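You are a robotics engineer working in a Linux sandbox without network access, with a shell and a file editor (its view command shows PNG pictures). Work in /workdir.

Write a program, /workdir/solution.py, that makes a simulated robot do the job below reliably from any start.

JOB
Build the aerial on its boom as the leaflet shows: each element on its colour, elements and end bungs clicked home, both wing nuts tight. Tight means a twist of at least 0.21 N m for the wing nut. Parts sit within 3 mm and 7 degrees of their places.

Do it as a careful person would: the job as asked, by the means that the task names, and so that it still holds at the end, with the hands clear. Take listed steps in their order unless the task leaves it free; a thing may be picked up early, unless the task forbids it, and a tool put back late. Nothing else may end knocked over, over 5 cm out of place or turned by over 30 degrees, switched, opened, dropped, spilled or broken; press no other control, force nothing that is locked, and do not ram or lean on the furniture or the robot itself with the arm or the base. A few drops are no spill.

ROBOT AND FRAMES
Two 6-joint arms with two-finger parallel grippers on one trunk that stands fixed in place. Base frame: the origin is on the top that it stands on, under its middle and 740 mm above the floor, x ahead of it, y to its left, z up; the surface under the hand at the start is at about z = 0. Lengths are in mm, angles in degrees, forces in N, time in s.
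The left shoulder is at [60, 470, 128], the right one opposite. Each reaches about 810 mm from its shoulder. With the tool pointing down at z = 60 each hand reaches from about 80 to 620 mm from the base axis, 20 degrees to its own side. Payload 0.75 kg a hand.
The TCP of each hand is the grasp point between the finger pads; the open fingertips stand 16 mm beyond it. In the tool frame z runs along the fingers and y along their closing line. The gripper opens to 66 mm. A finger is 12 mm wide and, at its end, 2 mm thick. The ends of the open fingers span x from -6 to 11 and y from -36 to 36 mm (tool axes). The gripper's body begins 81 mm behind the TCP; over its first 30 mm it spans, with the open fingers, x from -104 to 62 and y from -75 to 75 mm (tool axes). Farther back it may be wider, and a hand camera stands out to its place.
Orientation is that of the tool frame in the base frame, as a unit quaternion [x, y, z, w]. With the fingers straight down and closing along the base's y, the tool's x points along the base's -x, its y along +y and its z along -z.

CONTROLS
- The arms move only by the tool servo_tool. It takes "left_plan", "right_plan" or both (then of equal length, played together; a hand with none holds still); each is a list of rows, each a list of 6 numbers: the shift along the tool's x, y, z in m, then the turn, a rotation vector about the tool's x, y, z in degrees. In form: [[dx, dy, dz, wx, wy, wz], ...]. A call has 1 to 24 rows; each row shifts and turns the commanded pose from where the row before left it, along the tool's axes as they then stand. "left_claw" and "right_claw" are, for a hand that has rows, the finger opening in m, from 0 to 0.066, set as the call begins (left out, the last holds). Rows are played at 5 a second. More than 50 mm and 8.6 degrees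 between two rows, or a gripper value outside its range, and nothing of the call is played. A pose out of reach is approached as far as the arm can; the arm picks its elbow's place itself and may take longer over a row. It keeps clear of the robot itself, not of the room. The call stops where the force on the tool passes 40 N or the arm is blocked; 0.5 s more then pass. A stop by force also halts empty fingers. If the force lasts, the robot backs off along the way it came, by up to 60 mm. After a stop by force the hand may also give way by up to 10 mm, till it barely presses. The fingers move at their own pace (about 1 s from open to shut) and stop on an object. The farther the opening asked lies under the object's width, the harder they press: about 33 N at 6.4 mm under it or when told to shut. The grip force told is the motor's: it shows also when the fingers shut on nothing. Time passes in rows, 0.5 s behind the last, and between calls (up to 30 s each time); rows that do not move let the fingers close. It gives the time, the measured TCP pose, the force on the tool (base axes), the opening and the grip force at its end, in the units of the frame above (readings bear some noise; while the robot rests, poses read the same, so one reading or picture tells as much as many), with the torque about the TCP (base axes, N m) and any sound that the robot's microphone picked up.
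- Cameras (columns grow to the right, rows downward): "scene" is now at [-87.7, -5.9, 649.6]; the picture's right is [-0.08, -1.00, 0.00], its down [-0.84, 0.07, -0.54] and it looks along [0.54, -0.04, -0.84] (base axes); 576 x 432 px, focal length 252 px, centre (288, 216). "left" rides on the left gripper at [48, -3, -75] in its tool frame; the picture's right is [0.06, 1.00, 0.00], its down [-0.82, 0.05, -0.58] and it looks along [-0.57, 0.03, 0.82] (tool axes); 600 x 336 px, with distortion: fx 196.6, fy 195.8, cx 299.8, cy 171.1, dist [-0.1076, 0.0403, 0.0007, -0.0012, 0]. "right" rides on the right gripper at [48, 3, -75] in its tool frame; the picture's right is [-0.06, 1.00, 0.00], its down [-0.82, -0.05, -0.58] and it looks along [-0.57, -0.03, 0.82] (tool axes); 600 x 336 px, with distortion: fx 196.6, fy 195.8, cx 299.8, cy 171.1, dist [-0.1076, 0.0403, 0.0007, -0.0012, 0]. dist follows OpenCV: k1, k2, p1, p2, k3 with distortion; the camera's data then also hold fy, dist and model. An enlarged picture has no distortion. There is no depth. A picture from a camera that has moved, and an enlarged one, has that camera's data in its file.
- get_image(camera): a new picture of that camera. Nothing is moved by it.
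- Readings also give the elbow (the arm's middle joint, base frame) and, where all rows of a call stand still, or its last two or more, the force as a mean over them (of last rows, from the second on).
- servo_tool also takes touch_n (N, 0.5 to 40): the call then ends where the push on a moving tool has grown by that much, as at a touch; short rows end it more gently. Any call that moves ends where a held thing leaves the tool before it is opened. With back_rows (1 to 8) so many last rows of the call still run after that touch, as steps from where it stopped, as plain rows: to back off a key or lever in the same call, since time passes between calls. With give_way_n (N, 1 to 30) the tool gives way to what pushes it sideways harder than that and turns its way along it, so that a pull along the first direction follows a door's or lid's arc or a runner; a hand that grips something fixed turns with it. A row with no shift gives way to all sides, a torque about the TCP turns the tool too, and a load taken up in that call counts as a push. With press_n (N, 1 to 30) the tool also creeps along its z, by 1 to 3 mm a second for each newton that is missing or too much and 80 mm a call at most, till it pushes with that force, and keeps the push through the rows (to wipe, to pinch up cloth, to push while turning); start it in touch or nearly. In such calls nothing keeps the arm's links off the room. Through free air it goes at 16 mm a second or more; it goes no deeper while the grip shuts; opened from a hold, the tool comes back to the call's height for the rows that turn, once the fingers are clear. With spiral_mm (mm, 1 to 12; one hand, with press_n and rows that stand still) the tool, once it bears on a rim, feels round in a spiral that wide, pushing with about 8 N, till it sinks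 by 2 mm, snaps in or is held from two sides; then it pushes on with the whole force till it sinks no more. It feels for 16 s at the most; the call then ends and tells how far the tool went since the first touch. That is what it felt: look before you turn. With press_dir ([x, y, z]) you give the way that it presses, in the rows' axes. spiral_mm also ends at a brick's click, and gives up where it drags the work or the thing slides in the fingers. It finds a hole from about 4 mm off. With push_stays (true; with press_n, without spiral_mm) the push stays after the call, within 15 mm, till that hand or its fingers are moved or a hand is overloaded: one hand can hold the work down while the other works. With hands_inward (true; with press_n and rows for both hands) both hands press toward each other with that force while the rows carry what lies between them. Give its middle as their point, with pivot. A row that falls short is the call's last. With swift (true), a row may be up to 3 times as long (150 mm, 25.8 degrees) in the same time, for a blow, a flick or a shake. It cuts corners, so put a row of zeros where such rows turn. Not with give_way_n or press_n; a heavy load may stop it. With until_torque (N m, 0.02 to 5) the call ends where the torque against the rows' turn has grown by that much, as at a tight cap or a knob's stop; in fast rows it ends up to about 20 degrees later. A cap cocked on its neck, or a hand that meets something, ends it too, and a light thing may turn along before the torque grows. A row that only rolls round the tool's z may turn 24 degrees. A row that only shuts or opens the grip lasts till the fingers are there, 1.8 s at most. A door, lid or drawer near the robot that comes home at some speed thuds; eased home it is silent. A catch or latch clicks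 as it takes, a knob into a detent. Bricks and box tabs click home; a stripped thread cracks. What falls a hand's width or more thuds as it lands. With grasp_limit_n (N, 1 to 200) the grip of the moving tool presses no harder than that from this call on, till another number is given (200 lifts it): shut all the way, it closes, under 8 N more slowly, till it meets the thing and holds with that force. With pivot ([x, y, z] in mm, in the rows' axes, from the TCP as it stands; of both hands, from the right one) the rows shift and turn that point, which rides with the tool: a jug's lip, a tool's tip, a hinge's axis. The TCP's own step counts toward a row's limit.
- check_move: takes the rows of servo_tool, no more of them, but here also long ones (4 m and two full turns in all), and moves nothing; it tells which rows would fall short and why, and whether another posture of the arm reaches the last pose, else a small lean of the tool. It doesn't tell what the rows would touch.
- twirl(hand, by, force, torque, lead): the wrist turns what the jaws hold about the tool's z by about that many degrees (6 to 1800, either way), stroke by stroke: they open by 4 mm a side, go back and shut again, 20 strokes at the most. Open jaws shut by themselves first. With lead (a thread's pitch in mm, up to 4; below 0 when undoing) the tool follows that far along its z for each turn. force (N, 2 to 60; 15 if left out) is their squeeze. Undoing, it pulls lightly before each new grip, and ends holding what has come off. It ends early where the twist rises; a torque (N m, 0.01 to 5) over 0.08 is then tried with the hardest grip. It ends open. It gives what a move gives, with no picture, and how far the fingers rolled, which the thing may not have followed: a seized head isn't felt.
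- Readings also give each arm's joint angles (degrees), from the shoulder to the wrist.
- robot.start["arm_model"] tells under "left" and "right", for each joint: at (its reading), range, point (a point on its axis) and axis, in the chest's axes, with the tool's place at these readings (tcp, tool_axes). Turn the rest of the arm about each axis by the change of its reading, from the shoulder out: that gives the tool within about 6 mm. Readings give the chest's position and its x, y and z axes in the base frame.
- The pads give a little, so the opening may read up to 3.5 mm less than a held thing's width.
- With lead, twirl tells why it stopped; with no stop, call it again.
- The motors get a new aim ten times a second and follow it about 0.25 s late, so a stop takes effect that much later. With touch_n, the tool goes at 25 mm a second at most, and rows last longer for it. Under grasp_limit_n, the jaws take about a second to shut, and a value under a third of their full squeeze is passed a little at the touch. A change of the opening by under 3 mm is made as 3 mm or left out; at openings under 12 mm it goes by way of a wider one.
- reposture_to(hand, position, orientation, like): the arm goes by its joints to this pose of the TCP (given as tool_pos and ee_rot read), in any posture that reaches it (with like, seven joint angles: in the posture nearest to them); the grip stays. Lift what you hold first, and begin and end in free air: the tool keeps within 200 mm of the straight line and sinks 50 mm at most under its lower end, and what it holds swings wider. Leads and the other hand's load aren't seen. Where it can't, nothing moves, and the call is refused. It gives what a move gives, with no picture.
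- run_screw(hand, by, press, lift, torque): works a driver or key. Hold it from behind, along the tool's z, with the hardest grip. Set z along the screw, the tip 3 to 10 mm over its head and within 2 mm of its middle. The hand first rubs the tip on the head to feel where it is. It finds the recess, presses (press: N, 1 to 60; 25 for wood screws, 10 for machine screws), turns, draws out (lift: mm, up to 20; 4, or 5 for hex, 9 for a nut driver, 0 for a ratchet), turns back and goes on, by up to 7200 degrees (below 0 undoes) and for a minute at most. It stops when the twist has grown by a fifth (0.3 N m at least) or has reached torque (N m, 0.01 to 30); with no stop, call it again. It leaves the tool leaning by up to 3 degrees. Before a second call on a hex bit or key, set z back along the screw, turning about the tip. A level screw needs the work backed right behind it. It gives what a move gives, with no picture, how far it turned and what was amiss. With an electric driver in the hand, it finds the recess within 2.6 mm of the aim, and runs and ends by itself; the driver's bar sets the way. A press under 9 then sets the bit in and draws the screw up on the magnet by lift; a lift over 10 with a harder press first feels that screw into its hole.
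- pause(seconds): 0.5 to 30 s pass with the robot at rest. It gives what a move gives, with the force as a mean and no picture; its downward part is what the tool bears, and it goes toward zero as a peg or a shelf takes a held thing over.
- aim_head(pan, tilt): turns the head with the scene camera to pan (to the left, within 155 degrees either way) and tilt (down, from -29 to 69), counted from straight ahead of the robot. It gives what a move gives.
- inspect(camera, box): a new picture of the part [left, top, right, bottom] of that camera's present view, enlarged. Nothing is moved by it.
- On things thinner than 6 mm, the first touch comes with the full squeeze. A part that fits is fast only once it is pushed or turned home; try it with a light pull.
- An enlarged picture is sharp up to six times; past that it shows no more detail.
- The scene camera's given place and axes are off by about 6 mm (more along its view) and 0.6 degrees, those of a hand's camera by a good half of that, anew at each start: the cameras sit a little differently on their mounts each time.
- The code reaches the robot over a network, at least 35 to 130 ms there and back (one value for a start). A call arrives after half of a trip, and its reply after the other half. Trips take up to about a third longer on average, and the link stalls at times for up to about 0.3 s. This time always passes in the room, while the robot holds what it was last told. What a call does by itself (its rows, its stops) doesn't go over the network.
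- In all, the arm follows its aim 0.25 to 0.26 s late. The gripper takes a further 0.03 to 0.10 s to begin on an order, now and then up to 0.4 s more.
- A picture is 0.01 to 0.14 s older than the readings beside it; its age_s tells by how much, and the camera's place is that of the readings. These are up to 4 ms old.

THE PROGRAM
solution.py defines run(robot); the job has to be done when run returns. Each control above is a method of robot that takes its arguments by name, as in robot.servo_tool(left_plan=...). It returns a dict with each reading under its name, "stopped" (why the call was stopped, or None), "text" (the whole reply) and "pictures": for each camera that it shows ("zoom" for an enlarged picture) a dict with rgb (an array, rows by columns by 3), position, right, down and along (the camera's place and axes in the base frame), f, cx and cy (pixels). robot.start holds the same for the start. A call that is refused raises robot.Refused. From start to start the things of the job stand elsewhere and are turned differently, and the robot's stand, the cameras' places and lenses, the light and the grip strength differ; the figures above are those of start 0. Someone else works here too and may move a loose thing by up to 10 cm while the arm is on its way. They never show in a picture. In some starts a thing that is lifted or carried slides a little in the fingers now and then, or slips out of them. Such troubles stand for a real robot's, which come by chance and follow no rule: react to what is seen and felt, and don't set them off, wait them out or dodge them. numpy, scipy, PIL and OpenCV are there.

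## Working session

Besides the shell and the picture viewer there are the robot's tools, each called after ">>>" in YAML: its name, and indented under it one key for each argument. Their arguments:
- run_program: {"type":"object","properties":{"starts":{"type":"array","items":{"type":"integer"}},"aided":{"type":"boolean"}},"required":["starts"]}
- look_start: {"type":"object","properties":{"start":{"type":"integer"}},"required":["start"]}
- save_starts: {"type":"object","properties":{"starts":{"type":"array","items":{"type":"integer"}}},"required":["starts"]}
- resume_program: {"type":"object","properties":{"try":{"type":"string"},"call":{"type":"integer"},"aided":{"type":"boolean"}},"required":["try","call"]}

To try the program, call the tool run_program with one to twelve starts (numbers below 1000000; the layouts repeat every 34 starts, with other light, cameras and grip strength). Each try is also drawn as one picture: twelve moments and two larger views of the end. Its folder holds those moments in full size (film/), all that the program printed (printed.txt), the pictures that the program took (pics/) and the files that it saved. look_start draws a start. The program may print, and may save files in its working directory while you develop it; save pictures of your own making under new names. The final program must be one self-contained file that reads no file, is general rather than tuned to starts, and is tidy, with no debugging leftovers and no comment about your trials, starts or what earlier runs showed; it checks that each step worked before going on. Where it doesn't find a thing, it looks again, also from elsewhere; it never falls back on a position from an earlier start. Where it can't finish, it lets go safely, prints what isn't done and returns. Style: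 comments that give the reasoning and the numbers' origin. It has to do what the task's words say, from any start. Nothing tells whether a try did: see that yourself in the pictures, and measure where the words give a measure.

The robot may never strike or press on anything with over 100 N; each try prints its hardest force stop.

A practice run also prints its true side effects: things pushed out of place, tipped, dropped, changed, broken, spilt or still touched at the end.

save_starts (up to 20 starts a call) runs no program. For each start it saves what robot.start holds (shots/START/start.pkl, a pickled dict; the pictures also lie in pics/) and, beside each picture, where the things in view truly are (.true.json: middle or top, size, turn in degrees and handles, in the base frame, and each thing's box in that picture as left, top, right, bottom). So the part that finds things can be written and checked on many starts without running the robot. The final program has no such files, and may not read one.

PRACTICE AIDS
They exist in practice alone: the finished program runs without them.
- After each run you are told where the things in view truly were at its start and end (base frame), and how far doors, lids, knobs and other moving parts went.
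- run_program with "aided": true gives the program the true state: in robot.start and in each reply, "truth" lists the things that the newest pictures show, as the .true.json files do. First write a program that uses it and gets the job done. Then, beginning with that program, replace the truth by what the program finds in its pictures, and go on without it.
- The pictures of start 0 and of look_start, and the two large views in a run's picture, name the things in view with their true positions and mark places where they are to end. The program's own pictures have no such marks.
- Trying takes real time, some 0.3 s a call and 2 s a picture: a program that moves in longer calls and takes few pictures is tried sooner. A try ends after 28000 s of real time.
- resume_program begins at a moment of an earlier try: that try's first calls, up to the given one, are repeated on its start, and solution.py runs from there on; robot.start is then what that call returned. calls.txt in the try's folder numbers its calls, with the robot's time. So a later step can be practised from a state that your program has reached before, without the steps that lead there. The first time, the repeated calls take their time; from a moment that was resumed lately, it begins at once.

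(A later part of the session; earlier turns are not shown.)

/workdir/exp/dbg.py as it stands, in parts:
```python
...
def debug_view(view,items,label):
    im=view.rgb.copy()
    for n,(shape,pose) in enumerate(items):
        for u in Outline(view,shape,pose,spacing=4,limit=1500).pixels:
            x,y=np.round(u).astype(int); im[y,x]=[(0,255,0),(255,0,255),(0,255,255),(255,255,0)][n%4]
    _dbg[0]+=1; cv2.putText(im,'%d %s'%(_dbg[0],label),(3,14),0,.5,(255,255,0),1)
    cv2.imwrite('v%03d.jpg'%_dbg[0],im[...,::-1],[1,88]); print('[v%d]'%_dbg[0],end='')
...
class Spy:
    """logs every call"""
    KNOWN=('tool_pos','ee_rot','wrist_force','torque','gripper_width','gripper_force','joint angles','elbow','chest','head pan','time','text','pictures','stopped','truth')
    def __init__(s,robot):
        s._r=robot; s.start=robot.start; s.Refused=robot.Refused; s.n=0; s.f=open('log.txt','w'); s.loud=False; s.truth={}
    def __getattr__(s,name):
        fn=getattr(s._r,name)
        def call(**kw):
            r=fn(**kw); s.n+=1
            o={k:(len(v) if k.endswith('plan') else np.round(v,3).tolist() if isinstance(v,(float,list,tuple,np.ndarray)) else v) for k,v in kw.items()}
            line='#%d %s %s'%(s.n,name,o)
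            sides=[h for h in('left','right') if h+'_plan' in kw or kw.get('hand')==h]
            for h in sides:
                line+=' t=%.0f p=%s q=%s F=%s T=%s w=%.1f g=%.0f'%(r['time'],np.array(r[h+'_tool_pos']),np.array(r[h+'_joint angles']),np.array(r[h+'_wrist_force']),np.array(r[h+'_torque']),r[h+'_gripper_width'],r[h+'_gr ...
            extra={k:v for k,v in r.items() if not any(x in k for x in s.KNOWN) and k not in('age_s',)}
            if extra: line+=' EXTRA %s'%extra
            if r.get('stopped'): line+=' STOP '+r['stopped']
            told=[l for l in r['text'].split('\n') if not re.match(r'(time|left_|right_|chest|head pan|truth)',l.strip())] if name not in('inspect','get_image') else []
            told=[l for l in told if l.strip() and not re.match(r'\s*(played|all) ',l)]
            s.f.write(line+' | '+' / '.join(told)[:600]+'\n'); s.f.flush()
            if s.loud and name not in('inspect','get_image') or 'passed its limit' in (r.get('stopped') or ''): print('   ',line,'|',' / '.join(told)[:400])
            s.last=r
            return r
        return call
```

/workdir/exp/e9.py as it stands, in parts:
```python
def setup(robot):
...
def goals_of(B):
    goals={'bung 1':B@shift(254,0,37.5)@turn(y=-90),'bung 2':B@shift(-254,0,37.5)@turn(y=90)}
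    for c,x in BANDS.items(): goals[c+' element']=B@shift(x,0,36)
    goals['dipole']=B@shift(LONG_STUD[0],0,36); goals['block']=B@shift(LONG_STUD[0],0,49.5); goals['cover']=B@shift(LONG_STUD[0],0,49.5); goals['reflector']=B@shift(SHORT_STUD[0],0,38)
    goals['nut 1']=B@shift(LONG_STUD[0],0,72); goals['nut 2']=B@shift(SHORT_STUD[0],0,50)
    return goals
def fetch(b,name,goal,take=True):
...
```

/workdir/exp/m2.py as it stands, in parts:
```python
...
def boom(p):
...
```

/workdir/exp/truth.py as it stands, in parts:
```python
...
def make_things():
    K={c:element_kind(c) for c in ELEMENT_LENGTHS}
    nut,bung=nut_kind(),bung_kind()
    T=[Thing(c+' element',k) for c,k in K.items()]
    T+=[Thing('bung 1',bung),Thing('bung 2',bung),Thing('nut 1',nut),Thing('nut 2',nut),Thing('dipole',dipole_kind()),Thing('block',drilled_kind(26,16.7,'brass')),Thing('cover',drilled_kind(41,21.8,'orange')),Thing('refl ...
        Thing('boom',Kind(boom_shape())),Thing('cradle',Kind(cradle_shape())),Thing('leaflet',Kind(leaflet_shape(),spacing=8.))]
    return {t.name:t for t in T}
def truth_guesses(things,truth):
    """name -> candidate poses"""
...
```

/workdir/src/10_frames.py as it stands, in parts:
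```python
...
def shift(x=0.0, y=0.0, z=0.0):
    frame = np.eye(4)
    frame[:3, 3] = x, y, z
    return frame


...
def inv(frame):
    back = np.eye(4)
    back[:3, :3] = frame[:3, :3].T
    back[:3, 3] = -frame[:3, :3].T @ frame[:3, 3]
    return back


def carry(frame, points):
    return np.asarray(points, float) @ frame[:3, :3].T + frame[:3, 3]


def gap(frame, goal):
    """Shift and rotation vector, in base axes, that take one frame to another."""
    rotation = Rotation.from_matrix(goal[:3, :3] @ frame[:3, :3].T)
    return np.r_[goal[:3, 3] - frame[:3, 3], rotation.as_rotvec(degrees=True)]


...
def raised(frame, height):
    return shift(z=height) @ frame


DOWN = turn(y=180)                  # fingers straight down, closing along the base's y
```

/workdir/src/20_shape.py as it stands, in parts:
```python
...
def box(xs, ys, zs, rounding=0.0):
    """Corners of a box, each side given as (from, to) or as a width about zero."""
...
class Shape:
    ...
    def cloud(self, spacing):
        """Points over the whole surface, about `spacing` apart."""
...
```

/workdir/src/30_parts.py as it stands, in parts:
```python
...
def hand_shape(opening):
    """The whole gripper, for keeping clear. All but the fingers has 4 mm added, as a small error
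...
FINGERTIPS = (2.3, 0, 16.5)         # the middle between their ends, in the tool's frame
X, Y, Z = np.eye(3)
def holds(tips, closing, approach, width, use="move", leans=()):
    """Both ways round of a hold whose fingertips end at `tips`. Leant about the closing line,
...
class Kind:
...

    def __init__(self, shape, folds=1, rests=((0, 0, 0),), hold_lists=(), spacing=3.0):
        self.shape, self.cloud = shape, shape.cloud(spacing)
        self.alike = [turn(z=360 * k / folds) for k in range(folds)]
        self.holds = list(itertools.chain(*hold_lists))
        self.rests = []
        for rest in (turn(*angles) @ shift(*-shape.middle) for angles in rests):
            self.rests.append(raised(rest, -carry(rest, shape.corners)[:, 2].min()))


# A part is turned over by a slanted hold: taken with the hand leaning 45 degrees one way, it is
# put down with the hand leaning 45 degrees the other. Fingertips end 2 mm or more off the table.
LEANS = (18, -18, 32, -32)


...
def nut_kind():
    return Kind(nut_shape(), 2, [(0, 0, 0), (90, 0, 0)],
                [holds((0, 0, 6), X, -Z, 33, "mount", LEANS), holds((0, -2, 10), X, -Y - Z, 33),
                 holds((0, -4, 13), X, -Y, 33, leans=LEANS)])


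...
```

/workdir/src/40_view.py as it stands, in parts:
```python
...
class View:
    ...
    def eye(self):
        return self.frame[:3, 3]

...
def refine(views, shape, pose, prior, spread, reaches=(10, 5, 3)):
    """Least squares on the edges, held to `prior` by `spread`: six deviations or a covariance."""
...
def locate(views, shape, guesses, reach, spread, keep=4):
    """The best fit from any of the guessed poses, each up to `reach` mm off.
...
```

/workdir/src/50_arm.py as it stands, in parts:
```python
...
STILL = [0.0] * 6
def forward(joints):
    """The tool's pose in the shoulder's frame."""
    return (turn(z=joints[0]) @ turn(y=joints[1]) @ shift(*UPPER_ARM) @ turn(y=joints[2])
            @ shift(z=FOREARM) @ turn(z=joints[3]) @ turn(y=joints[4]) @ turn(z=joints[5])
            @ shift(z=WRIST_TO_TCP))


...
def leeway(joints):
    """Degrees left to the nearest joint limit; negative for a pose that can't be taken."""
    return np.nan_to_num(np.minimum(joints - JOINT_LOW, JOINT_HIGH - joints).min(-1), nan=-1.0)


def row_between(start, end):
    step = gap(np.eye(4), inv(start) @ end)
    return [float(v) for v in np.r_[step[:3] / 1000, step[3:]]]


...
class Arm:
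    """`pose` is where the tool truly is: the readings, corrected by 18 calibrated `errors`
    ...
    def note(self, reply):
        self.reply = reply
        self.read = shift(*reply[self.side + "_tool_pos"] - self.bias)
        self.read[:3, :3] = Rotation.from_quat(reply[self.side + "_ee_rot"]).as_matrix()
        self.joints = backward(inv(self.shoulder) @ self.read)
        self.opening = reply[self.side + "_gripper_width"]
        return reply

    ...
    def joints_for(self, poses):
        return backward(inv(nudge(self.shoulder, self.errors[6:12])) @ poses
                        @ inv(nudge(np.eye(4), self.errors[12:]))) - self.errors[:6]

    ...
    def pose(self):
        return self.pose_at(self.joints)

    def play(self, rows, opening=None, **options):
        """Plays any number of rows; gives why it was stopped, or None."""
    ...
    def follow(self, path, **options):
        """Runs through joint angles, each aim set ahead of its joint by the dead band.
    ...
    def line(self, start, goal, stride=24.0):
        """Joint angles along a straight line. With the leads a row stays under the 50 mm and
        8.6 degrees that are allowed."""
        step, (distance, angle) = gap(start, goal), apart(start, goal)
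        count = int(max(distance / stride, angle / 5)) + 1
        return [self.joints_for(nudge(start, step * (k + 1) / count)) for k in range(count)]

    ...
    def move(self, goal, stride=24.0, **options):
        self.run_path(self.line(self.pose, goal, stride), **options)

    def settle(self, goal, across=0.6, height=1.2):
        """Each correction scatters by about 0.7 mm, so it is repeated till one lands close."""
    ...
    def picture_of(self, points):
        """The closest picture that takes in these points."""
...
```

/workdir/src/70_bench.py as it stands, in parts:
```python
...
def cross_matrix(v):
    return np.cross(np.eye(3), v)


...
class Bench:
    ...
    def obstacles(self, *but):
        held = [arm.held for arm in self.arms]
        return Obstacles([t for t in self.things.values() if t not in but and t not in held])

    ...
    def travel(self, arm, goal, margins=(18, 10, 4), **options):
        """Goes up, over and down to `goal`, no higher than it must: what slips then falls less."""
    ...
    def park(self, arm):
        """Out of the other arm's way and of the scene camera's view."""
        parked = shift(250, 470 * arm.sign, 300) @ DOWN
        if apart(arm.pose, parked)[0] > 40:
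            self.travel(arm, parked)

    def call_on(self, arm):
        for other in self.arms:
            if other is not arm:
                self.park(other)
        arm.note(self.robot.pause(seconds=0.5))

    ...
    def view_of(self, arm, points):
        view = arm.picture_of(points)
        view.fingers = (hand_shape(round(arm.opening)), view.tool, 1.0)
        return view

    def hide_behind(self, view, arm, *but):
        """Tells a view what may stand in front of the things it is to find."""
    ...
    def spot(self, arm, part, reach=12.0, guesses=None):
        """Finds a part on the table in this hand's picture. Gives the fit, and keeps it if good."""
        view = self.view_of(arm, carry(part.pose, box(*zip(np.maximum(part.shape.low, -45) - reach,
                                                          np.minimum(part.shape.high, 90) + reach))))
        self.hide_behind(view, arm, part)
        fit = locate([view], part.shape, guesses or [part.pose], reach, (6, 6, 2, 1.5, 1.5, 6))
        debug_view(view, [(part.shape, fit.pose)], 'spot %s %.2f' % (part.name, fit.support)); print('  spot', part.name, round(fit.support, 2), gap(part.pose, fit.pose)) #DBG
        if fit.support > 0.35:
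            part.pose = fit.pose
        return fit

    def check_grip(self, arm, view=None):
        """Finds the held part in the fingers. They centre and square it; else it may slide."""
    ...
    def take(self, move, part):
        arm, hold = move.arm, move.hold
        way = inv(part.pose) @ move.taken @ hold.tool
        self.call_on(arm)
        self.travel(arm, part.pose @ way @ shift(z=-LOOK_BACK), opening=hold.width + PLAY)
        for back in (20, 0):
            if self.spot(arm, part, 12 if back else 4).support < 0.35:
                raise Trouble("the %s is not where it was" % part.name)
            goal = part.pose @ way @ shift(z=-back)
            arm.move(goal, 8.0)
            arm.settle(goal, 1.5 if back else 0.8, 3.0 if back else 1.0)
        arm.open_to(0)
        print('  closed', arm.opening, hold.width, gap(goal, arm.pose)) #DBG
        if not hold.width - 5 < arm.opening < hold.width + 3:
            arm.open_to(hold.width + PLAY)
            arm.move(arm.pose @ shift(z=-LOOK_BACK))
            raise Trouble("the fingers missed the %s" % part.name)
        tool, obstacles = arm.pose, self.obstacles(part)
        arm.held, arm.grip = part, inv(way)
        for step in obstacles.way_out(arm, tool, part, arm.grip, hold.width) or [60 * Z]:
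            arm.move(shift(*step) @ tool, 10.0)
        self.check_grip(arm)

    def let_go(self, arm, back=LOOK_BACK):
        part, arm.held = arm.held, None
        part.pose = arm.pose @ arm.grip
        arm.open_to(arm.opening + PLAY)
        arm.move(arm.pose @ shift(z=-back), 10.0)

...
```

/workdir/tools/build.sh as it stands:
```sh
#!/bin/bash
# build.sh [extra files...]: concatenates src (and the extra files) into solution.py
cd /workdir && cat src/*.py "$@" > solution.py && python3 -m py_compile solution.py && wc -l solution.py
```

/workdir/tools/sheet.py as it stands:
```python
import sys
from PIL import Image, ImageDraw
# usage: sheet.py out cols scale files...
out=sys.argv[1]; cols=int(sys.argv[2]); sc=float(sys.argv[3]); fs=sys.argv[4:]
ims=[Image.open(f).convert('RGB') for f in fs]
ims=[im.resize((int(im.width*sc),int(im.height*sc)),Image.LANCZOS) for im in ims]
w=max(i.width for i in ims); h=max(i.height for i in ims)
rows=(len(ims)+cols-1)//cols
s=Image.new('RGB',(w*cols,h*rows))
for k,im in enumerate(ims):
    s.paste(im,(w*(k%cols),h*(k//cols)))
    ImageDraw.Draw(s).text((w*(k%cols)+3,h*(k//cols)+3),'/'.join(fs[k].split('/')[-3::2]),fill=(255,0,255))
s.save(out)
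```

```bash
cd /workdir; python3 - <<'E'
p='/workdir/src/70_bench.py'; s=open(p).read()
s=s.replace('''        view = arm.picture_of(points)
        view.fingers = (hand_shape(round(arm.opening)), view.tool, 1.0)
        return view
''','''        return arm.picture_of(points)
''')
s=s.replace("fit = locate([view], part.shape, guesses or [part.pose], reach, (6, 6, 2, 1.5, 1.5, 6))",
"fit = locate([view], part.shape, guesses or [part.pose], reach, part.kind.resting_spread)")
open(p,'w').write(s)
p='/workdir/src/30_parts.py'; s=open(p).read()
s=s.replace('''    def __init__(self, shape, folds=1, rests=((0, 0, 0),), hold_lists=(), spacing=3.0):
        self.shape, self.cloud = shape, shape.cloud(spacing)
''','''    def __init__(self, shape, folds=1, rests=((0, 0, 0),), hold_lists=(), spacing=3.0, roll=0.0):
        self.shape, self.cloud, self.roll = shape, shape.cloud(spacing), roll
''')
s=s.replace('''            self.rests.append(raised(rest, -carry(rest, shape.corners)[:, 2].min()))
''','''            self.rests.append(raised(rest, -carry(rest, shape.corners)[:, 2].min()))

    def resting_spread(self, pose):
        """How far a part on the table may be from a rough pose; a round one can `roll` too."""
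        axis = np.r_[0, 0, 0, pose[:3, 2]]
        return np.diag(np.square([6, 6, 2, 1.5, 1.5, 6])) + self.roll ** 2 * np.outer(axis, axis)
''')
s=s.replace("holds((0, -4, 13), X, -Y, 33, leans=LEANS)])","holds((0, -4, 13), X, -Y, 33, leans=LEANS)], roll=12)")
open(p,'w').write(s)
E
cat > exp/e11.py <<'E'
def find_boom(b,arm,view,guess,spread=(3,3,3,.7,.7,1)):
    b.hide_behind(view,arm,b.boom)
    # hold the fit about the place looked at
    at=carry(view.tool,FINGERTIPS); lever=np.eye(6); lever[:3,3:]=-np.radians(cross_matrix(carry(guess,b.boom.shape.middle)-at))
    fit=refine([view],b.boom.shape,guess,guess,lever@np.diag(np.square(spread))@lever.T,(16,8,4,3))
    debug_view(view,[(b.boom.shape,fit.pose)]+([(arm.held.shape,view.tool@arm.grip)] if arm.held else []),'boom %.2f'%fit.support)
    print('  boom',round(fit.support,2),carry(fit.pose@inv(guess),at)-at,gap(guess,fit.pose)[3:])
    return fit
def line_up(b,arm,local,B):
    for it in range(4):
        goal=B@local@inv(arm.grip)
        if it:
            miss=gap(arm.pose@arm.grip,B@local); print('  miss',miss)
            if np.linalg.norm(miss[:2])<.7 and abs(miss[2])<1.: break
        arm.move(goal,8.); arm.settle(goal,.5,.8)
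        view=b.view_of(arm,carry(arm.pose,box(100,130,(-25,55))))
        b.check_grip(arm,view); B=find_boom(b,arm,view,B).pose
    return B
def best_way(arm,p,goal):
    return max(p.kind.alike,key=lambda w:min(leeway(arm.joints_for(raised(goal@w@inv(arm.grip),40))),30)-1000*((goal@w@inv(arm.grip))[2,2]>-.8))
def tell(robot,*names):
    r=robot.get_image(camera='scene'); tr=r['truth']; tr=tr['things'] if isinstance(tr,dict) else tr
    for t in tr:
        if any(n in t['name'] for n in names): print('   TRUTH',t['name'],t['centre'],t['yaw'],t.get('tilt'),{k:v for k,v in t.items() if k not in('name','centre','yaw','tilt','box','size')})
def run(robot):
    robot=Spy(robot); b=setup(robot); goals=goals_of(np.eye(4)); B=b.boom.pose
    for name,key in (('red element','red element'),('bung 1','bung 2')):
        try:
            p=b.things[name]; arm,hold=fetch(b,name,B@goals[key]); local=goals[key]@best_way(arm,p,B@goals[key])
            if 'bung' in name:
                out=-local[:3,2]
                b.travel(arm,raised(B@shift(*18*out)@local,45)@inv(arm.grip))
                B1=line_up(b,arm,shift(*22*out)@local,B); B1=line_up(b,arm,shift(*13*out)@local,B1)
                robot.loud=True
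                for k in range(9):
                    d=13-3*(k+1)
                    arm.follow(arm.line(arm.pose,B1@shift(*d*out)@local@inv(arm.grip),3.)); print(d,carry(inv(B1@local)@arm.pose@arm.grip,(0,0,0)))
                    tell(robot,'boom')
                    if k in(1,3,8): view=b.view_of(arm,carry(arm.pose,box(100,130,(-25,55)))); b.check_grip(arm,view); find_boom(b,arm,view,B1)
            else:
                b.travel(arm,raised(B@local,50)@inv(arm.grip))
                B1=line_up(b,arm,raised(local,28),B); B1=line_up(b,arm,raised(local,12),B1)
                robot.loud=True
                for f in (5,12,20,30):
                    arm.play([STILL]*10,press_n=f); print(f,gap(B1@local,arm.pose@arm.grip))
                view=b.view_of(arm,carry(arm.pose,box(100,130,(-25,55)))); b.check_grip(arm,view); find_boom(b,arm,view,B1)
            b.let_go(arm); robot.loud=False; p.pose=B@local; p.mounted=True; b.spot(arm,p); tell(robot,'boom',name.split()[0])
        except Trouble as e: print('TROUBLE',name,e); break
E
tools/build.sh exp/dbg.py exp/truth.py exp/e9.py exp/e11.py
```

```text
1282 solution.py
```

>>> run_program:
  starts: [1]
  aided: true

```text
start 1: the program ran to its end; ended at 324 s after 145 calls; force stops 1, the hardest at 40 N; side effects: aerial bung0 is still touched; picture: runs/014_start1/film.png
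truly, at the start (base frame, mm): loop dipole middle [275.0, 403.0, 9.0], turned 96.0 degrees; brass matching block middle [514.0, 45.0, 9.0], turned 49.0 degrees; orange rain cover middle [295.0, 19.0, 11.0], turned 17.0 degrees; three-rod reflector middle [376.0, 294.0, 42.0], turned 90.0 degrees; red element middle [320.0, -521.0, 9.0], turned -48.0 degrees; yellow element middle [463.0, -284.0, 9.0], turned 83.0 degrees; green element middle [431.0, -28.0, 9.0], turned 3.0 degrees; blue element middle [109.0, -229.0, 9.0], turned 14.0 degrees; white element middle [161.0, -27.0, 9.0], turned -113.0 degrees; wing nut middle [367.0, -382.0, 7.0], turned 75.0 degrees; wing nut middle [459.0, -346.0, 7.0], turned 144.0 degrees; black end bung middle [315.0, 187.0, 12.0], turned -113.0 degrees; black end bung middle [237.0, 70.0, 12.0], turned -109.0 degrees; aerial boom middle [378.0, -10.0, 56.0], turned -90.0 degrees; leaflet middle [676.0, -3.0, 133.0], turned -92.0 degrees
truly, at the end (base frame, mm): loop dipole middle [275.0, 403.0, 9.0], turned 96.0 degrees; brass matching block middle [514.0, 45.0, 9.0], turned 49.0 degrees; orange rain cover middle [295.0, 19.0, 11.0], turned 17.0 degrees; three-rod reflector middle [376.0, 294.0, 42.0], turned 90.0 degrees; red element middle [379.0, -1.0, 50.0], turned -89.0 degrees; yellow element middle [463.0, -284.0, 9.0], turned 83.0 degrees; green element middle [431.0, -28.0, 9.0], turned 3.0 degrees; blue element middle [109.0, -229.0, 9.0], turned 14.0 degrees; white element middle [161.0, -27.0, 9.0], turned -113.0 degrees; wing nut middle [367.0, -382.0, 7.0], turned 75.0 degrees; wing nut middle [459.0, -346.0, 7.0], turned 144.0 degrees; black end bung middle [261.0, 187.0, 77.0], turned -120.0 degrees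; black end bung middle [237.0, 70.0, 12.0], turned -109.0 degrees; aerial boom middle [379.0, -10.0, 56.0], turned -90.0 degrees
an force': [0.02, -0.07, 0.08], 'right_mean force': [-8.17, -8.45, 28.48], "right joints allow a turn about the tool's z of": [290.0, -50.0]} | right joints allow a turn about the tool's z of: [290.0, -50.0]
30 [ 3.86  8.02  3.09  2.47 -2.21 -0.03]
[v13]  grip red element 0.51 [-2.86 -0.27  0.61 -0.3  -2.92  0.28] 17.2
[v14]  boom 0.75 [ 0.64  0.19 -0.49] [0.   0.37 0.01]
    #125 servo_tool {'right_claw': 0.031, 'right_plan': 7} t=277 p=[373.8  11.6  63.1] q=[  57.8   44.2    0.    53.5   -2.6   74.9 -120.2] F=[-5.  -0.5 21.8] T=[-0.28  0.02 -0.1 ] w=30.8 g=0 EXTRA {'left_mean force': [-0.05, 0.06, 0.09], 'right_mean force': [-4.91, -0.63, 21.81], "right joints allow a turn about the tool's z of": [290.0, -50.0]} | right joints allow a turn about the tool's z of: [290.0, -50.0]
    #126 servo_tool {'right_plan': 8} t=279 p=[373.4   1.7  73.3] q=[  57.5   45.     0.    50.    -3.1   81.3 -120.3] F=[-1.5 -0.9 -0.3] T=[ 0.09 -0.05  0.04] w=31.3 g=0 EXTRA {"right joints allow a turn about the tool's z of": [290.0, -50.0]} | right joints allow a turn about the tool's z of: [290.0, -50.0]
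[v15]  spot red element 0.34 [-0.13  8.41  0.92 -0.06 -0.33 -1.45]
   TRUTH red element [379.0, -1.0, 50.0] -89.0 13 {'foot_top_z': [34.0, 65.0]}
   TRUTH aerial boom [379.0, -10.0, 56.0] -90.0 0 {'foot_top_z': [30.0, 83.0]}
bung 1 left 10 move [270. 184.]
[v16]  spot bung 1 0.86 [-1.05  0.52  0.21 -0.21  0.34 -0.33]
[v17]  spot bung 1 0.86 [ 0.22 -0.08  0.19 -0.01  0.03  0.03]
  closed 15.9 17 [ 0.63  0.6  -0.19 -0.11  0.09  0.06]
[v18]  grip bung 1 0.81 [ 0.25 -0.02 -0.27  0.05 -0.16 -0.05] 15.9
    #145 servo_tool {'left_plan': 16} t=324 p=[250.1 189.9  73.8] q=[  90.3   33.1    0.   122.9  -75.    96.9 -113.8] F=[-0.5 -0.6  3.3] T=[-0.03  0.48 -0.07] w=15.9 g=33 EXTRA {"left joints allow a turn about the tool's z of": [60.0, -280.0], 'stops so far': '1, the hardest at 40 N'} STOP stopped in row 15 (left hand): the force on the tool passed its limit at 40 N (the readings are from after the stop); the commanded pose is now the measured one | left joints allow a turn about the tool's z of: [60.0, -280.0] / stops so far: 1, the hardest at 40 N / stopped in row 15 (left hand): the force on the tool passed its limit at 40 N (the readings are from after the stop); the commanded pose is now the measured one
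TROUBLE bung 1 stopped in row 15 (left hand): the force on the tool passed its limit at 40 N (the readings are from after the stop); the commanded pose is now the measured one
```

```bash
cd /workdir; python3 - <<'E'
p='/workdir/exp/dbg.py'; s=open(p).read()
s=s.replace("'stopped','truth')","'stopped','truth','joints allow','mean force','stops so far')")
s=s.replace("r'(time|left_|right_|chest|head pan|truth)'","r'(time|left|right|chest|head pan|truth|stops so|stopped)'")
s=s.replace("np.array(r[h+'_wrist_force'])","np.array(r.get(h+'_mean force',r[h+'_wrist_force']))")
open(p,'w').write(s)
E
sed -n '/^red element right/,$p' runs/014_start1/printed.txt | sed 's/EXTRA.*//' | cut -c1-260; tail -22 runs/014_start1/log.txt | sed 's/EXTRA.*//' | cut -c1-230; python3 tools/sheet.py /tmp/s.png 2 1 runs/014_start1/v010.jpg runs/014_start1/v01[245].jpg
```

```text
red element right 11 move [ 320. -500.]
[v1]  spot red element 0.57 [-0.67 -1.47  1.66 -0.46 -0.69  0.02]
[v2]  spot red element 0.75 [-0.01 -0.11  0.57 -1.04  0.21  0.29]
  closed 21.4 22 [ 0.54  0.11  1.13  0.05 -0.21 -0.14]
[v3]  grip red element 0.67 [-0.2  -0.    0.41 -0.25  0.64 -0.07] 21.4
[v4]  grip red element 0.6 [ 0.02 -0.02 -0.02 -0.06  0.3   0.03] 21.4
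[v5]  spot red element 0.63 [-2.   -0.51  0.84  0.01  0.45 -2.5 ]
red element right 0 mount mount
[v6]  spot red element 0.7 [ 0.51 -0.51 -0.04 -0.14 -0.25  1.16]
[v7]  spot red element 0.73 [ 0.01 -0.04 -0.23  0.03 -0.33 -0.02]
  closed 17.0 18 [-0.71 -0.13 -0.39 -0.12  0.15  0.13]
[v8]  grip red element 0.7 [-0.4  -0.02 -1.07 -0.12 -1.18  0.09] 17.0
[v9]  grip red element 0.45 [ 0.02  0.19 -0.19 -0.2  -0.03 -0.07] 17.0
[v10]  boom 0.75 [ 0.37 -0.17  1.19] [0.09 0.6  0.18]
  miss [ 0.43  0.1   0.72  0.29  0.47 -0.08]
[v11]  grip red element 0.46 [ 0.63  0.03 -0.72 -0.01  0.3  -0.06] 17.0
[v12]  boom 0.76 [ 0.39 -0.31  0.19] [ 0.06  0.52 -0.04]
  miss [-0.41  0.39  0.06  0.23  0.85 -0.11]
    #120 servo_tool {'press_n': 5, 'right_plan': 10} t=267 p=[373.1   2.9  64.1] q=[  57.5   44.8    0.    52.1   -3.    78.6 -120.5] F=[-0.8  1.9 15.4] T=[-0.28  0.18 -0.05] w=17.0 g=33 
5 [ 2.37  5.31  4.68  1.24 -1.47  0.27]
    #121 servo_tool {'press_n': 12, 'right_plan': 10} t=270 p=[373.1   2.9  64.1] q=[  57.5   44.7    0.    52.2   -3.    78.5 -120.5] F=[-0.7  0.7 15.1] T=[-0.25  0.12 -0.02] w=17.0 g=33 
12 [ 2.43  5.35  4.66  1.35 -1.59  0.26]
    #122 servo_tool {'press_n': 20, 'right_plan': 10} t=272 p=[373.4   3.2  63.6] q=[  57.5   44.6    0.    52.5   -3.1   78.1 -120.4] F=[-6.  -6.4 21.5] T=[-0.42  0.21 -0.05] w=17.2 g=33 
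20 [ 2.79  5.74  4.14  1.57 -1.71  0.13]
    #123 servo_tool {'press_n': 30, 'right_plan': 10} t=275 p=[374.2   5.1  62.6] q=[  57.5   44.2    0.    53.5   -3.    76.4 -120.2] F=[-9.7 -9.7 31.3] T=[-0.58  0.27 -0.14] w=17.2 g=33 
30 [ 3.86  8.02  3.09  2.47 -2.21 -0.03]
[v13]  grip red element 0.51 [-2.86 -0.27  0.61 -0.3  -2.92  0.28] 17.2
[v14]  boom 0.75 [ 0.64  0.19 -0.49] [0.   0.37 0.01]
    #125 servo_tool {'right_claw': 0.031, 'right_plan': 7} t=277 p=[373.8  11.6  63.1] q=[  57.8   44.2    0.    53.5   -2.6   74.9 -120.2] F=[-5.  -0.5 21.8] T=[-0.28  0.02 -0.1 ] w=30.8 g=0 
    #126 servo_tool {'right_plan': 8} t=279 p=[373.4   1.7  73.3] q=[  57.5   45.     0.    50.    -3.1   81.3 -120.3] F=[-1.5 -0.9 -0.3] T=[ 0.09 -0.05  0.04] w=31.3 g=0 
[v15]  spot red element 0.34 [-0.13  8.41  0.92 -0.06 -0.33 -1.45]
   TRUTH red element [379.0, -1.0, 50.0] -89.0 13 {'foot_top_z': [34.0, 65.0]}
   TRUTH aerial boom [379.0, -10.0, 56.0] -90.0 0 {'foot_top_z': [30.0, 83.0]}
bung 1 left 10 move [270. 184.]
[v16]  spot bung 1 0.86 [-1.05  0.52  0.21 -0.21  0.34 -0.33]
[v17]  spot bung 1 0.86 [ 0.22 -0.08  0.19 -0.01  0.03  0.03]
  closed 15.9 17 [ 0.63  0.6  -0.19 -0.11  0.09  0.06]
[v18]  grip bung 1 0.81 [ 0.25 -0.02 -0.27  0.05 -0.16 -0.05] 15.9
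    #145 servo_tool {'left_plan': 16} t=324 p=[250.1 189.9  73.8] q=[  90.3   33.1    0.   122.9  -75.    96.9 -113.8] F=[-0.5 -0.6  3.3] T=[-0.03  0.48 -0.07] w=15.9 g=33 
TROUBLE bung 1 stopped in row 15 (left hand): the force on the tool passed its limit at 40 N (the readings are from after the stop); the commanded pose is now the measured one
#124 inspect {'camera': 'right', 'box': [84, 12, 534, 264]} | 
#125 servo_tool {'right_claw': 0.031, 'right_plan': 7} t=277 p=[373.8  11.6  63.1] q=[  57.8   44.2    0.    53.5   -2.6   74.9 -120.2] F=[-5.  -0.5 21.8] T=[-0.28  0.02 -0.1 ] w=30.8 g=0 
#126 servo_tool {'right_plan': 8} t=279 p=[373.4   1.7  73.3] q=[  57.5   45.     0.    50.    -3.1   81.3 -120.3] F=[-1.5 -0.9 -0.3] T=[ 0.09 -0.05  0.04] w=31.3 g=0 
#127 inspect {'camera': 'right', 'box': [90, 0, 503, 231]} | 
#128 get_image {'camera': 'scene'} 
#129 servo_tool {'right_plan': 24} t=286 p=[ 370.1 -379.2  284.5] q=[ 17.2  -7.4   0.   87.7  -1.5  97.7 -35.3] F=[4.6 1.4 1.4] T=[ 0.01 -0.04  0.02] w=31.3 g=0 
#130 servo_tool {'right_plan': 14} t=289 p=[ 252.4 -475.9  298.9] q=[ -0.7 -31.    0.  105.   -1.  103.9   1.6] F=[1.5 0.1 1.2] T=[ 0.07 -0.02 -0.01] w=31.3 g=0 
#131 pause {'seconds': 0.5} 
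#132 servo_tool {'left_claw': 0.031, 'left_plan': 24} t=296 p=[296.7 153.2  44.6] q=[ 67.4  36.3   0.   83.4 -29.1  95.5 141.6] F=[-1.3  1.4  1.6] T=[0.08 0.05 0.08] w=31.1 g=0 
#133 servo_tool {'left_claw': 0.031, 'left_plan': 2} t=297 p=[296.7 153.2  44.6] q=[ 67.4  36.3   0.   83.4 -29.1  95.5 141.7] F=[-0.4  1.5 -0.4] T=[-0.03  0.05 -0.02] w=31.1 g=0 
#134 inspect {'camera': 'left', 'box': [213, 72, 376, 163]} | 
#135 servo_tool {'left_plan': 6} t=299 p=[300.6 167.4  26.6] q=[ 66.3  35.8   0.   88.1 -29.6  90.7 142.6] F=[-0.1 -1.5 -0.1] T=[0.03 0.01 0.06] w=31.1 g=0 
#136 servo_tool {'left_plan': 4} t=300 p=[303.2 168.   30.4] q=[ 66.   35.1   0.   88.2 -29.7  90.6 142.5] F=[-0.1 -2.1 -1. ] T=[0.09 0.04 0.01] w=31.1 g=0 
#137 inspect {'camera': 'left', 'box': [238, 100, 358, 167]} | 
#138 servo_tool {'left_plan': 6} t=302 p=[307.4 179.7  16.8] q=[ 64.9  35.1   0.   91.3 -30.3  87.3 143.1] F=[ 0.8 -3.2 -1.3] T=[0.09 0.09 0.  ] w=31.1 g=0 
#139 servo_tool {'left_plan': 4} t=304 p=[308.8 180.8  16.7] q=[ 64.6  35.1   0.   91.4 -30.3  87.2 143.1] F=[-0.1 -0.3 -0.7] T=[-0.06 -0.02 -0.04] w=31.1 g=0 
#140 servo_tool {'left_claw': 0.0, 'left_plan': 7} t=306 p=[308.8 181.1  16.7] q=[ 64.6  35.    0.   91.5 -30.3  87.2 143.1] F=[ 2.  -2.6 -0.7] T=[0.04 0.   0.03] w=15.9 g=33 
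#141 servo_tool {'left_plan': 10} t=309 p=[308.5 181.6  76. ] q=[ 64.6  29.1   0.   89.1 -30.4  94.6 138.5] F=[ 0.4  0.1 -0.6] T=[-0.04  0.03  0.  ] w=15.9 g=33 
#142 inspect {'camera': 'left', 'box': [133, 65, 466, 251]} | 
#143 servo_tool {'left_plan': 24} t=315 p=[286.2 199.9 121.2] q=[ 74.7  23.8   0.  100.6 -48.3 100.1  35.3] F=[ 1.7 -3.8 -1.2] T=[0.03 0.01 0.08] w=15.9 g=33 
#144 servo_tool {'left_plan': 24} t=320 p=[262.  197.2 127.5] q=[ 86.2  23.    0.  117.6 -68.3  99.2 -78.1] F=[ 0.3 -2.4 -1.5] T=[ 0.    0.02 -0.02] w=15.9 g=32 
#145 servo_tool {'left_plan': 16} t=324 p=[250.1 189.9  73.8] q=[  90.3   33.1    0.   122.9  -75.    96.9 -113.8] F=[-0.5 -0.6  3.3] T=[-0.03  0.48 -0.07] w=15.9 g=33 
```

View /tmp/s.png

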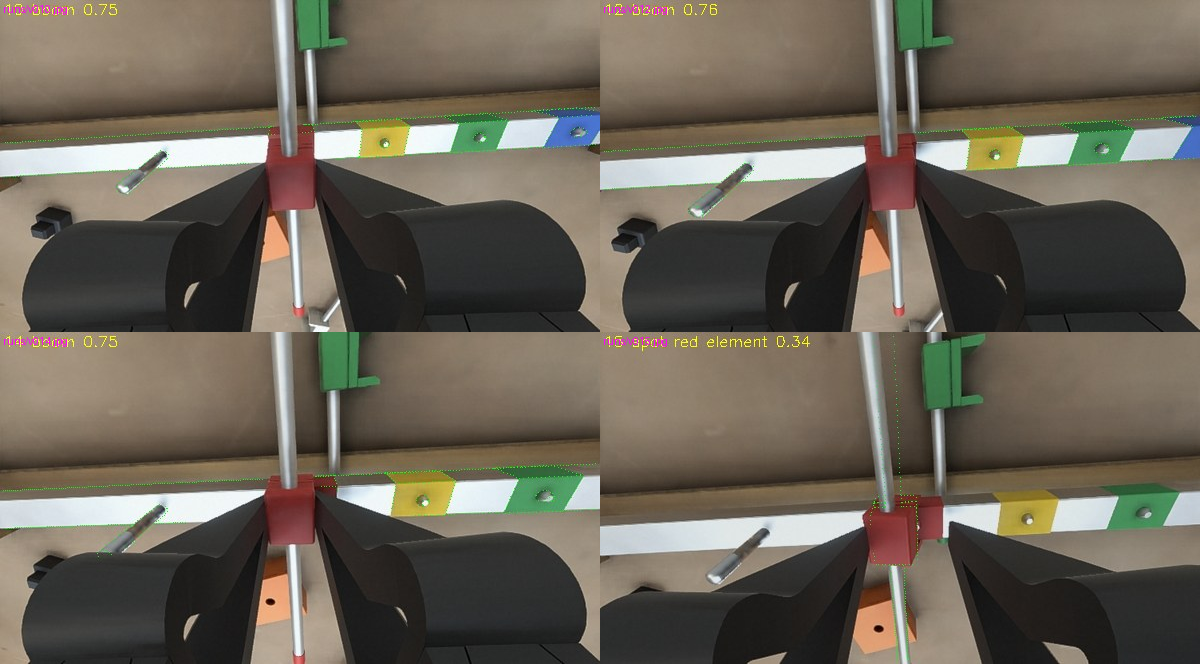

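```bash
cd /workdir; python3 - <<'E'
p='/workdir/src/70_bench.py'; s=open(p).read()
s=s.replace('''        way = inv(part.pose) @ move.taken @ hold.tool
        self.call_on(arm)
''','''        part.pose, way = move.taken, hold.tool
        self.call_on(arm)
''')
open(p,'w').write(s)
E
cat > exp/e12.py <<'E'
def jac(arm,q):
    P=arm.shoulder@forward(q)
    J=np.array([gap(P,arm.shoulder@forward(q+.01*s))/.01 for s in np.eye(6)]).T
    J[:3]*=180/np.pi/1000
    return J
def run(robot):
    robot=Spy(robot); things=make_things(); tr=robot.start['truth']; G=truth_guesses(things,tr['things'] if isinstance(tr,dict) else tr)
    for k,g in G.items(): things[k].pose=g[0]
    b=Bench(robot,things); D=[]
    for a in b.arms: a.note(robot.pause(seconds=.5)); b.park(a)
    ob=b.obstacles(); rng=np.random.default_rng(0)
    K=np.radians([80,80,80,10,10,10])
    for a in b.arms:
        b.call_on(a)
        grid=np.array(list(itertools.product(range(150,450,20),range(-300,300,20),[10.]))); grid=grid[(ob.tree.query(grid)[0]>50)&(abs(np.linalg.norm(grid-a.shoulder[:3,3],axis=1)-450)<50)]
        g=grid[ob.tree.query(grid)[0].argmax()]; print(g)
        b.travel(a,shift(g[0],g[1],45)@DOWN,opening=0)
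        a.follow(a.line(a.pose,shift(g[0],g[1],0)@DOWN,3.),touch_n=8); print(a.reply['text'][-400:])
        a.note(robot.pause(seconds=1.))
        q0=a.joints.copy(); aim=q0.copy(); J=jac(a,q0)
        for k in range(30):
            W=np.r_[rng.normal(0,2,2),-rng.uniform(8,25),rng.normal(0,.05,3)]
            new=q0+J.T@W/K
            rows=[row_between(forward(x),forward(y)) for x,y in zip(np.linspace(aim,new,4),np.linspace(aim,new,4)[1:])]
            st=a.play(rows+[STILL]*5); aim=new; r=a.reply
            if st: print(st); break
            D.append((a.side,aim-a.joints,jac(a,a.joints).T@np.r_[r[a.side+'_mean force'],r[a.side+'_torque']],W,r[a.side+'_mean force'],a.joints-q0))
        a.play([row_between(forward(aim),forward(q0))]+[STILL]*2); a.move(raised(a.pose,60))
    pickle.dump(D,open('D.pkl','wb'))
E
tools/build.sh exp/dbg.py exp/truth.py exp/e12.py
```

```text
1232 solution.py
```

>>> run_program:
  starts: [1,16]
  aided: true

```text
start 1: the program crashed; ended at 32 s after 13 calls; force stops 1, the hardest at 50 N; side effects: none; picture: runs/015_start1/film.png
truly, at the start (base frame, mm): loop dipole middle [275.0, 403.0, 9.0], turned 96.0 degrees; brass matching block middle [514.0, 45.0, 9.0], turned 49.0 degrees; orange rain cover middle [295.0, 19.0, 11.0], turned 17.0 degrees; three-rod reflector middle [376.0, 294.0, 42.0], turned 90.0 degrees; red element middle [320.0, -521.0, 9.0], turned -48.0 degrees; yellow element middle [463.0, -284.0, 9.0], turned 83.0 degrees; green element middle [431.0, -28.0, 9.0], turned 3.0 degrees; blue element middle [109.0, -229.0, 9.0], turned 14.0 degrees; white element middle [161.0, -27.0, 9.0], turned -113.0 degrees; wing nut middle [367.0, -382.0, 7.0], turned 75.0 degrees;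 wing nut middle [459.0, -346.0, 7.0], turned 144.0 degrees; black end bung middle [315.0, 187.0, 12.0], turned -113.0 degrees; black end bung middle [237.0, 70.0, 12.0], turned -109.0 degrees; aerial boom middle [378.0, -10.0, 56.0], turned -90.0 degrees; leaflet middle [676.0, -3.0, 133.0], turned -92.0 degrees
truly, at the end (base frame, mm): loop dipole middle [275.0, 403.0, 9.0], turned 96.0 degrees; brass matching block middle [514.0, 45.0, 9.0], turned 49.0 degrees; orange rain cover middle [295.0, 19.0, 11.0], turned 17.0 degrees; three-rod reflector middle [376.0, 294.0, 42.0], turned 90.0 degrees; red element middle [320.0, -521.0, 9.0], turned -48.0 degrees; yellow element middle [463.0, -284.0, 9.0], turned 83.0 degrees; green element middle [431.0, -28.0, 9.0], turned 3.0 degrees; blue element middle [109.0, -229.0, 9.0], turned 14.0 degrees; white element middle [161.0, -27.0, 9.0], turned -113.0 degrees; wing nut middle [367.0, -382.0, 7.0], turned 75.0 degrees; wing nut middle [459.0, -346.0, 7.0], turned 144.0 degrees; black end bung middle [315.0, 187.0, 12.0], turned -113.0 degrees; black end bung middle [237.0, 70.0, 12.0], turned -109.0 degrees; aerial boom middle [378.0, -10.0, 56.0], turned -90.0 degrees
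[150.  80.  10.]
5.7, -1.3]
right_elbow: [-41.0, -467.0, 417.0]
left joints allow a turn about the tool's z of: [250.0, -90.0]
chest position: [-0.1, -0.1, 128.1]
chest axes: [[1.0, 0.0, 0.0], [0.0, 1.0, 0.0], [0.0, 0.0, 1.0]]
head pan, tilt: [-4.4, 53.1]
stopped in row 11 (left hand): the force on the tool changed by as much as was asked; the commanded pose now lies on the row's line, as far along as the tool got
    #12 servo_tool {'left_plan': 8} t=32 p=[149.6  82.7  17. ] q=[ 77.2  19.6   0.  105.9  -0.5  55.6  77.2] F=[-0.2  1.2  0.4] T=[ 0.12 -0.02 -0.01] w=0.0 g=0 STOP stopped in row 3 (left hand): the force on the tool passed its limit at 50 N (the readings are from after the stop); the commanded pose is now the measured one | 
stopped in row 3 (left hand): the force on the tool passed its limit at 50 N (the readings are from after the stop); the commanded pose is now the measured one
Traceback (most recent call last):
  File "solution.py", line 1231, in run
    a.play([row_between(forward(aim),forward(q0))]+[STILL]*2); a.move(raised(a.pose,60))
    ~~~~~~^^^^^^^^^^^^^^^^^^^^^^^^^^^^^^^^^^^^^^^^^^^^^^^^^^^
  File "solution.py", line 668, in play
    if self.note(self.robot.servo_tool(**options))["stopped"]:
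                 ~~~~~~~~~~~~~~~~~~~~~^^^^^^^^^^^
  File "solution.py", line 1163, in call
    r=fn(**kw); s.n+=1
Refused: row 1 steps farther than a row can; nothing moved

start 16: the program crashed; ended at 33 s after 12 calls; force stops 1, the hardest at 50 N; side effects: none; picture: runs/015_start16/film.png
truly, at the start (base frame, mm): loop dipole middle [166.0, 268.0, 9.0], turned -4.0 degrees; brass matching block middle [469.0, 215.0, 9.0], turned 87.0 degrees; orange rain cover middle [156.0, -302.0, 11.0], turned -71.0 degrees; three-rod reflector middle [493.0, 352.0, 42.0], turned -72.0 degrees; red element middle [463.0, -505.0, 9.0], turned -105.0 degrees; yellow element middle [362.0, -303.0, 12.0], turned -93.0 degrees; green element middle [595.0, -321.0, 9.0], turned 13.0 degrees; blue element middle [236.0, -508.0, 9.0], turned 9.0 degrees; white element middle [439.0, -384.0, 9.0], turned 68.0 degrees; wing nut middle [318.0, -162.0, 7.0], turned -38.0 degrees; wing nut middle [103.0, -97.0, 7.0], turned -141.0 degrees; black end bung middle [250.0, 110.0, 12.0], turned -123.0 degrees; black end bung middle [202.0, -23.0, 12.0], turned -108.0 degrees; aerial boom middle [378.0, -10.0, 56.0], turned -90.0 degrees; leaflet middle [656.0, 30.0, 133.0], turned -94.0 degrees
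truly, at the end (base frame, mm): loop dipole middle [166.0, 268.0, 9.0], turned -4.0 degrees; brass matching block middle [469.0, 215.0, 9.0], turned 87.0 degrees; orange rain cover middle [156.0, -302.0, 11.0], turned -71.0 degrees; three-rod reflector middle [493.0, 352.0, 42.0], turned -72.0 degrees; red element middle [463.0, -505.0, 9.0], turned -105.0 degrees; yellow element middle [362.0, -303.0, 12.0], turned -93.0 degrees; green element middle [595.0, -321.0, 9.0], turned 13.0 degrees; blue element middle [236.0, -508.0, 9.0], turned 9.0 degrees; white element middle [439.0, -384.0, 9.0], turned 68.0 degrees; wing nut middle [318.0, -162.0, 7.0], turned -38.0 degrees; wing nut middle [103.0, -97.0, 7.0], turned -141.0 degrees; black end bung middle [250.0, 110.0, 12.0], turned -123.0 degrees; black end bung middle [202.0, -23.0, 12.0], turned -108.0 degrees; aerial boom middle [378.0, -10.0, 56.0], turned -90.0 degrees
[150.  60.  10.]
105.8, -0.9]
right_elbow: [-41.0, -468.2, 417.2]
left joints allow a turn about the tool's z of: [250.0, -90.0]
chest position: [0.1, 0.0, 127.9]
chest axes: [[1.0, 0.0, 0.0], [0.0, 1.0, 0.0], [0.0, 0.0, 1.0]]
head pan, tilt: [-7.8, 56.9]
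stopped in row 12 (left hand): the force on the tool changed by as much as was asked; the commanded pose now lies on the row's line, as far along as the tool got
    #11 servo_tool {'left_plan': 8} t=33 p=[148.8  62.3  13.3] q=[ 77.9  23.1   0.  100.9  -0.4  57.1  78. ] F=[-0.3  2.1  0.5] T=[0.09 0.01 0.  ] w=0.0 g=0 STOP stopped in row 4 (left hand): the force on the tool passed its limit at 50 N (the readings are from after the stop); the commanded pose is now the measured one | 
stopped in row 4 (left hand): the force on the tool passed its limit at 50 N (the readings are from after the stop); the commanded pose is now the measured one
Traceback (most recent call last):
  File "solution.py", line 1231, in run
    a.play([row_between(forward(aim),forward(q0))]+[STILL]*2); a.move(raised(a.pose,60))
    ~~~~~~^^^^^^^^^^^^^^^^^^^^^^^^^^^^^^^^^^^^^^^^^^^^^^^^^^^
  File "solution.py", line 668, in play
    if self.note(self.robot.servo_tool(**options))["stopped"]:
                 ~~~~~~~~~~~~~~~~~~~~~^^^^^^^^^^^
  File "solution.py", line 1163, in call
    r=fn(**kw); s.n+=1
Refused: row 1 steps farther than a row can; nothing moved
```

```bash
cd /workdir; cat > exp/e12.py <<'E'
def jac(arm,q):
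    P=arm.shoulder@forward(q)
    J=np.array([gap(P,arm.shoulder@forward(q+.01*s))/.01 for s in np.eye(6)]).T
    J[:3]*=180/np.pi/1000
    return J
def run(robot):
    robot=Spy(robot); D=[]; rng=np.random.default_rng(0)
    for side in('left','right'):
        a=Arm(robot,side); a.note(robot.pause(seconds=1.))
        q0=a.joints.copy(); aim=q0.copy()
        for k in range(70):
            new=q0+rng.uniform(-1,1,6)*[.4,1.2,.8,.5,.6,.6]
            st=a.play([row_between(forward(aim),forward(new))]+[STILL]*6); aim=new; r=a.reply
            D.append((a.side,aim-a.joints,jac(a,a.joints).T@np.r_[r[a.side+'_mean force'],r[a.side+'_torque']],a.joints-q0))
        X=np.array([d[1] for d in D if d[0]==side]); Y=np.array([d[2] for d in D if d[0]==side])
        for j in range(6):
            c=np.polyfit(X[:,j],Y[:,j],1); print(side,j,'K Nm/rad %.1f'%np.degrees(c[0]),'res %.3f'%np.std(Y[:,j]-np.polyval(c,X[:,j])),'x range',X[:,j].min().round(2),X[:,j].max().round(2),'zero at %.2f'%(-c[1]/c[0]))
    pickle.dump(D,open('D.pkl','wb'))
E
tools/build.sh exp/dbg.py exp/e12.py
```

```text
1196 solution.py
```

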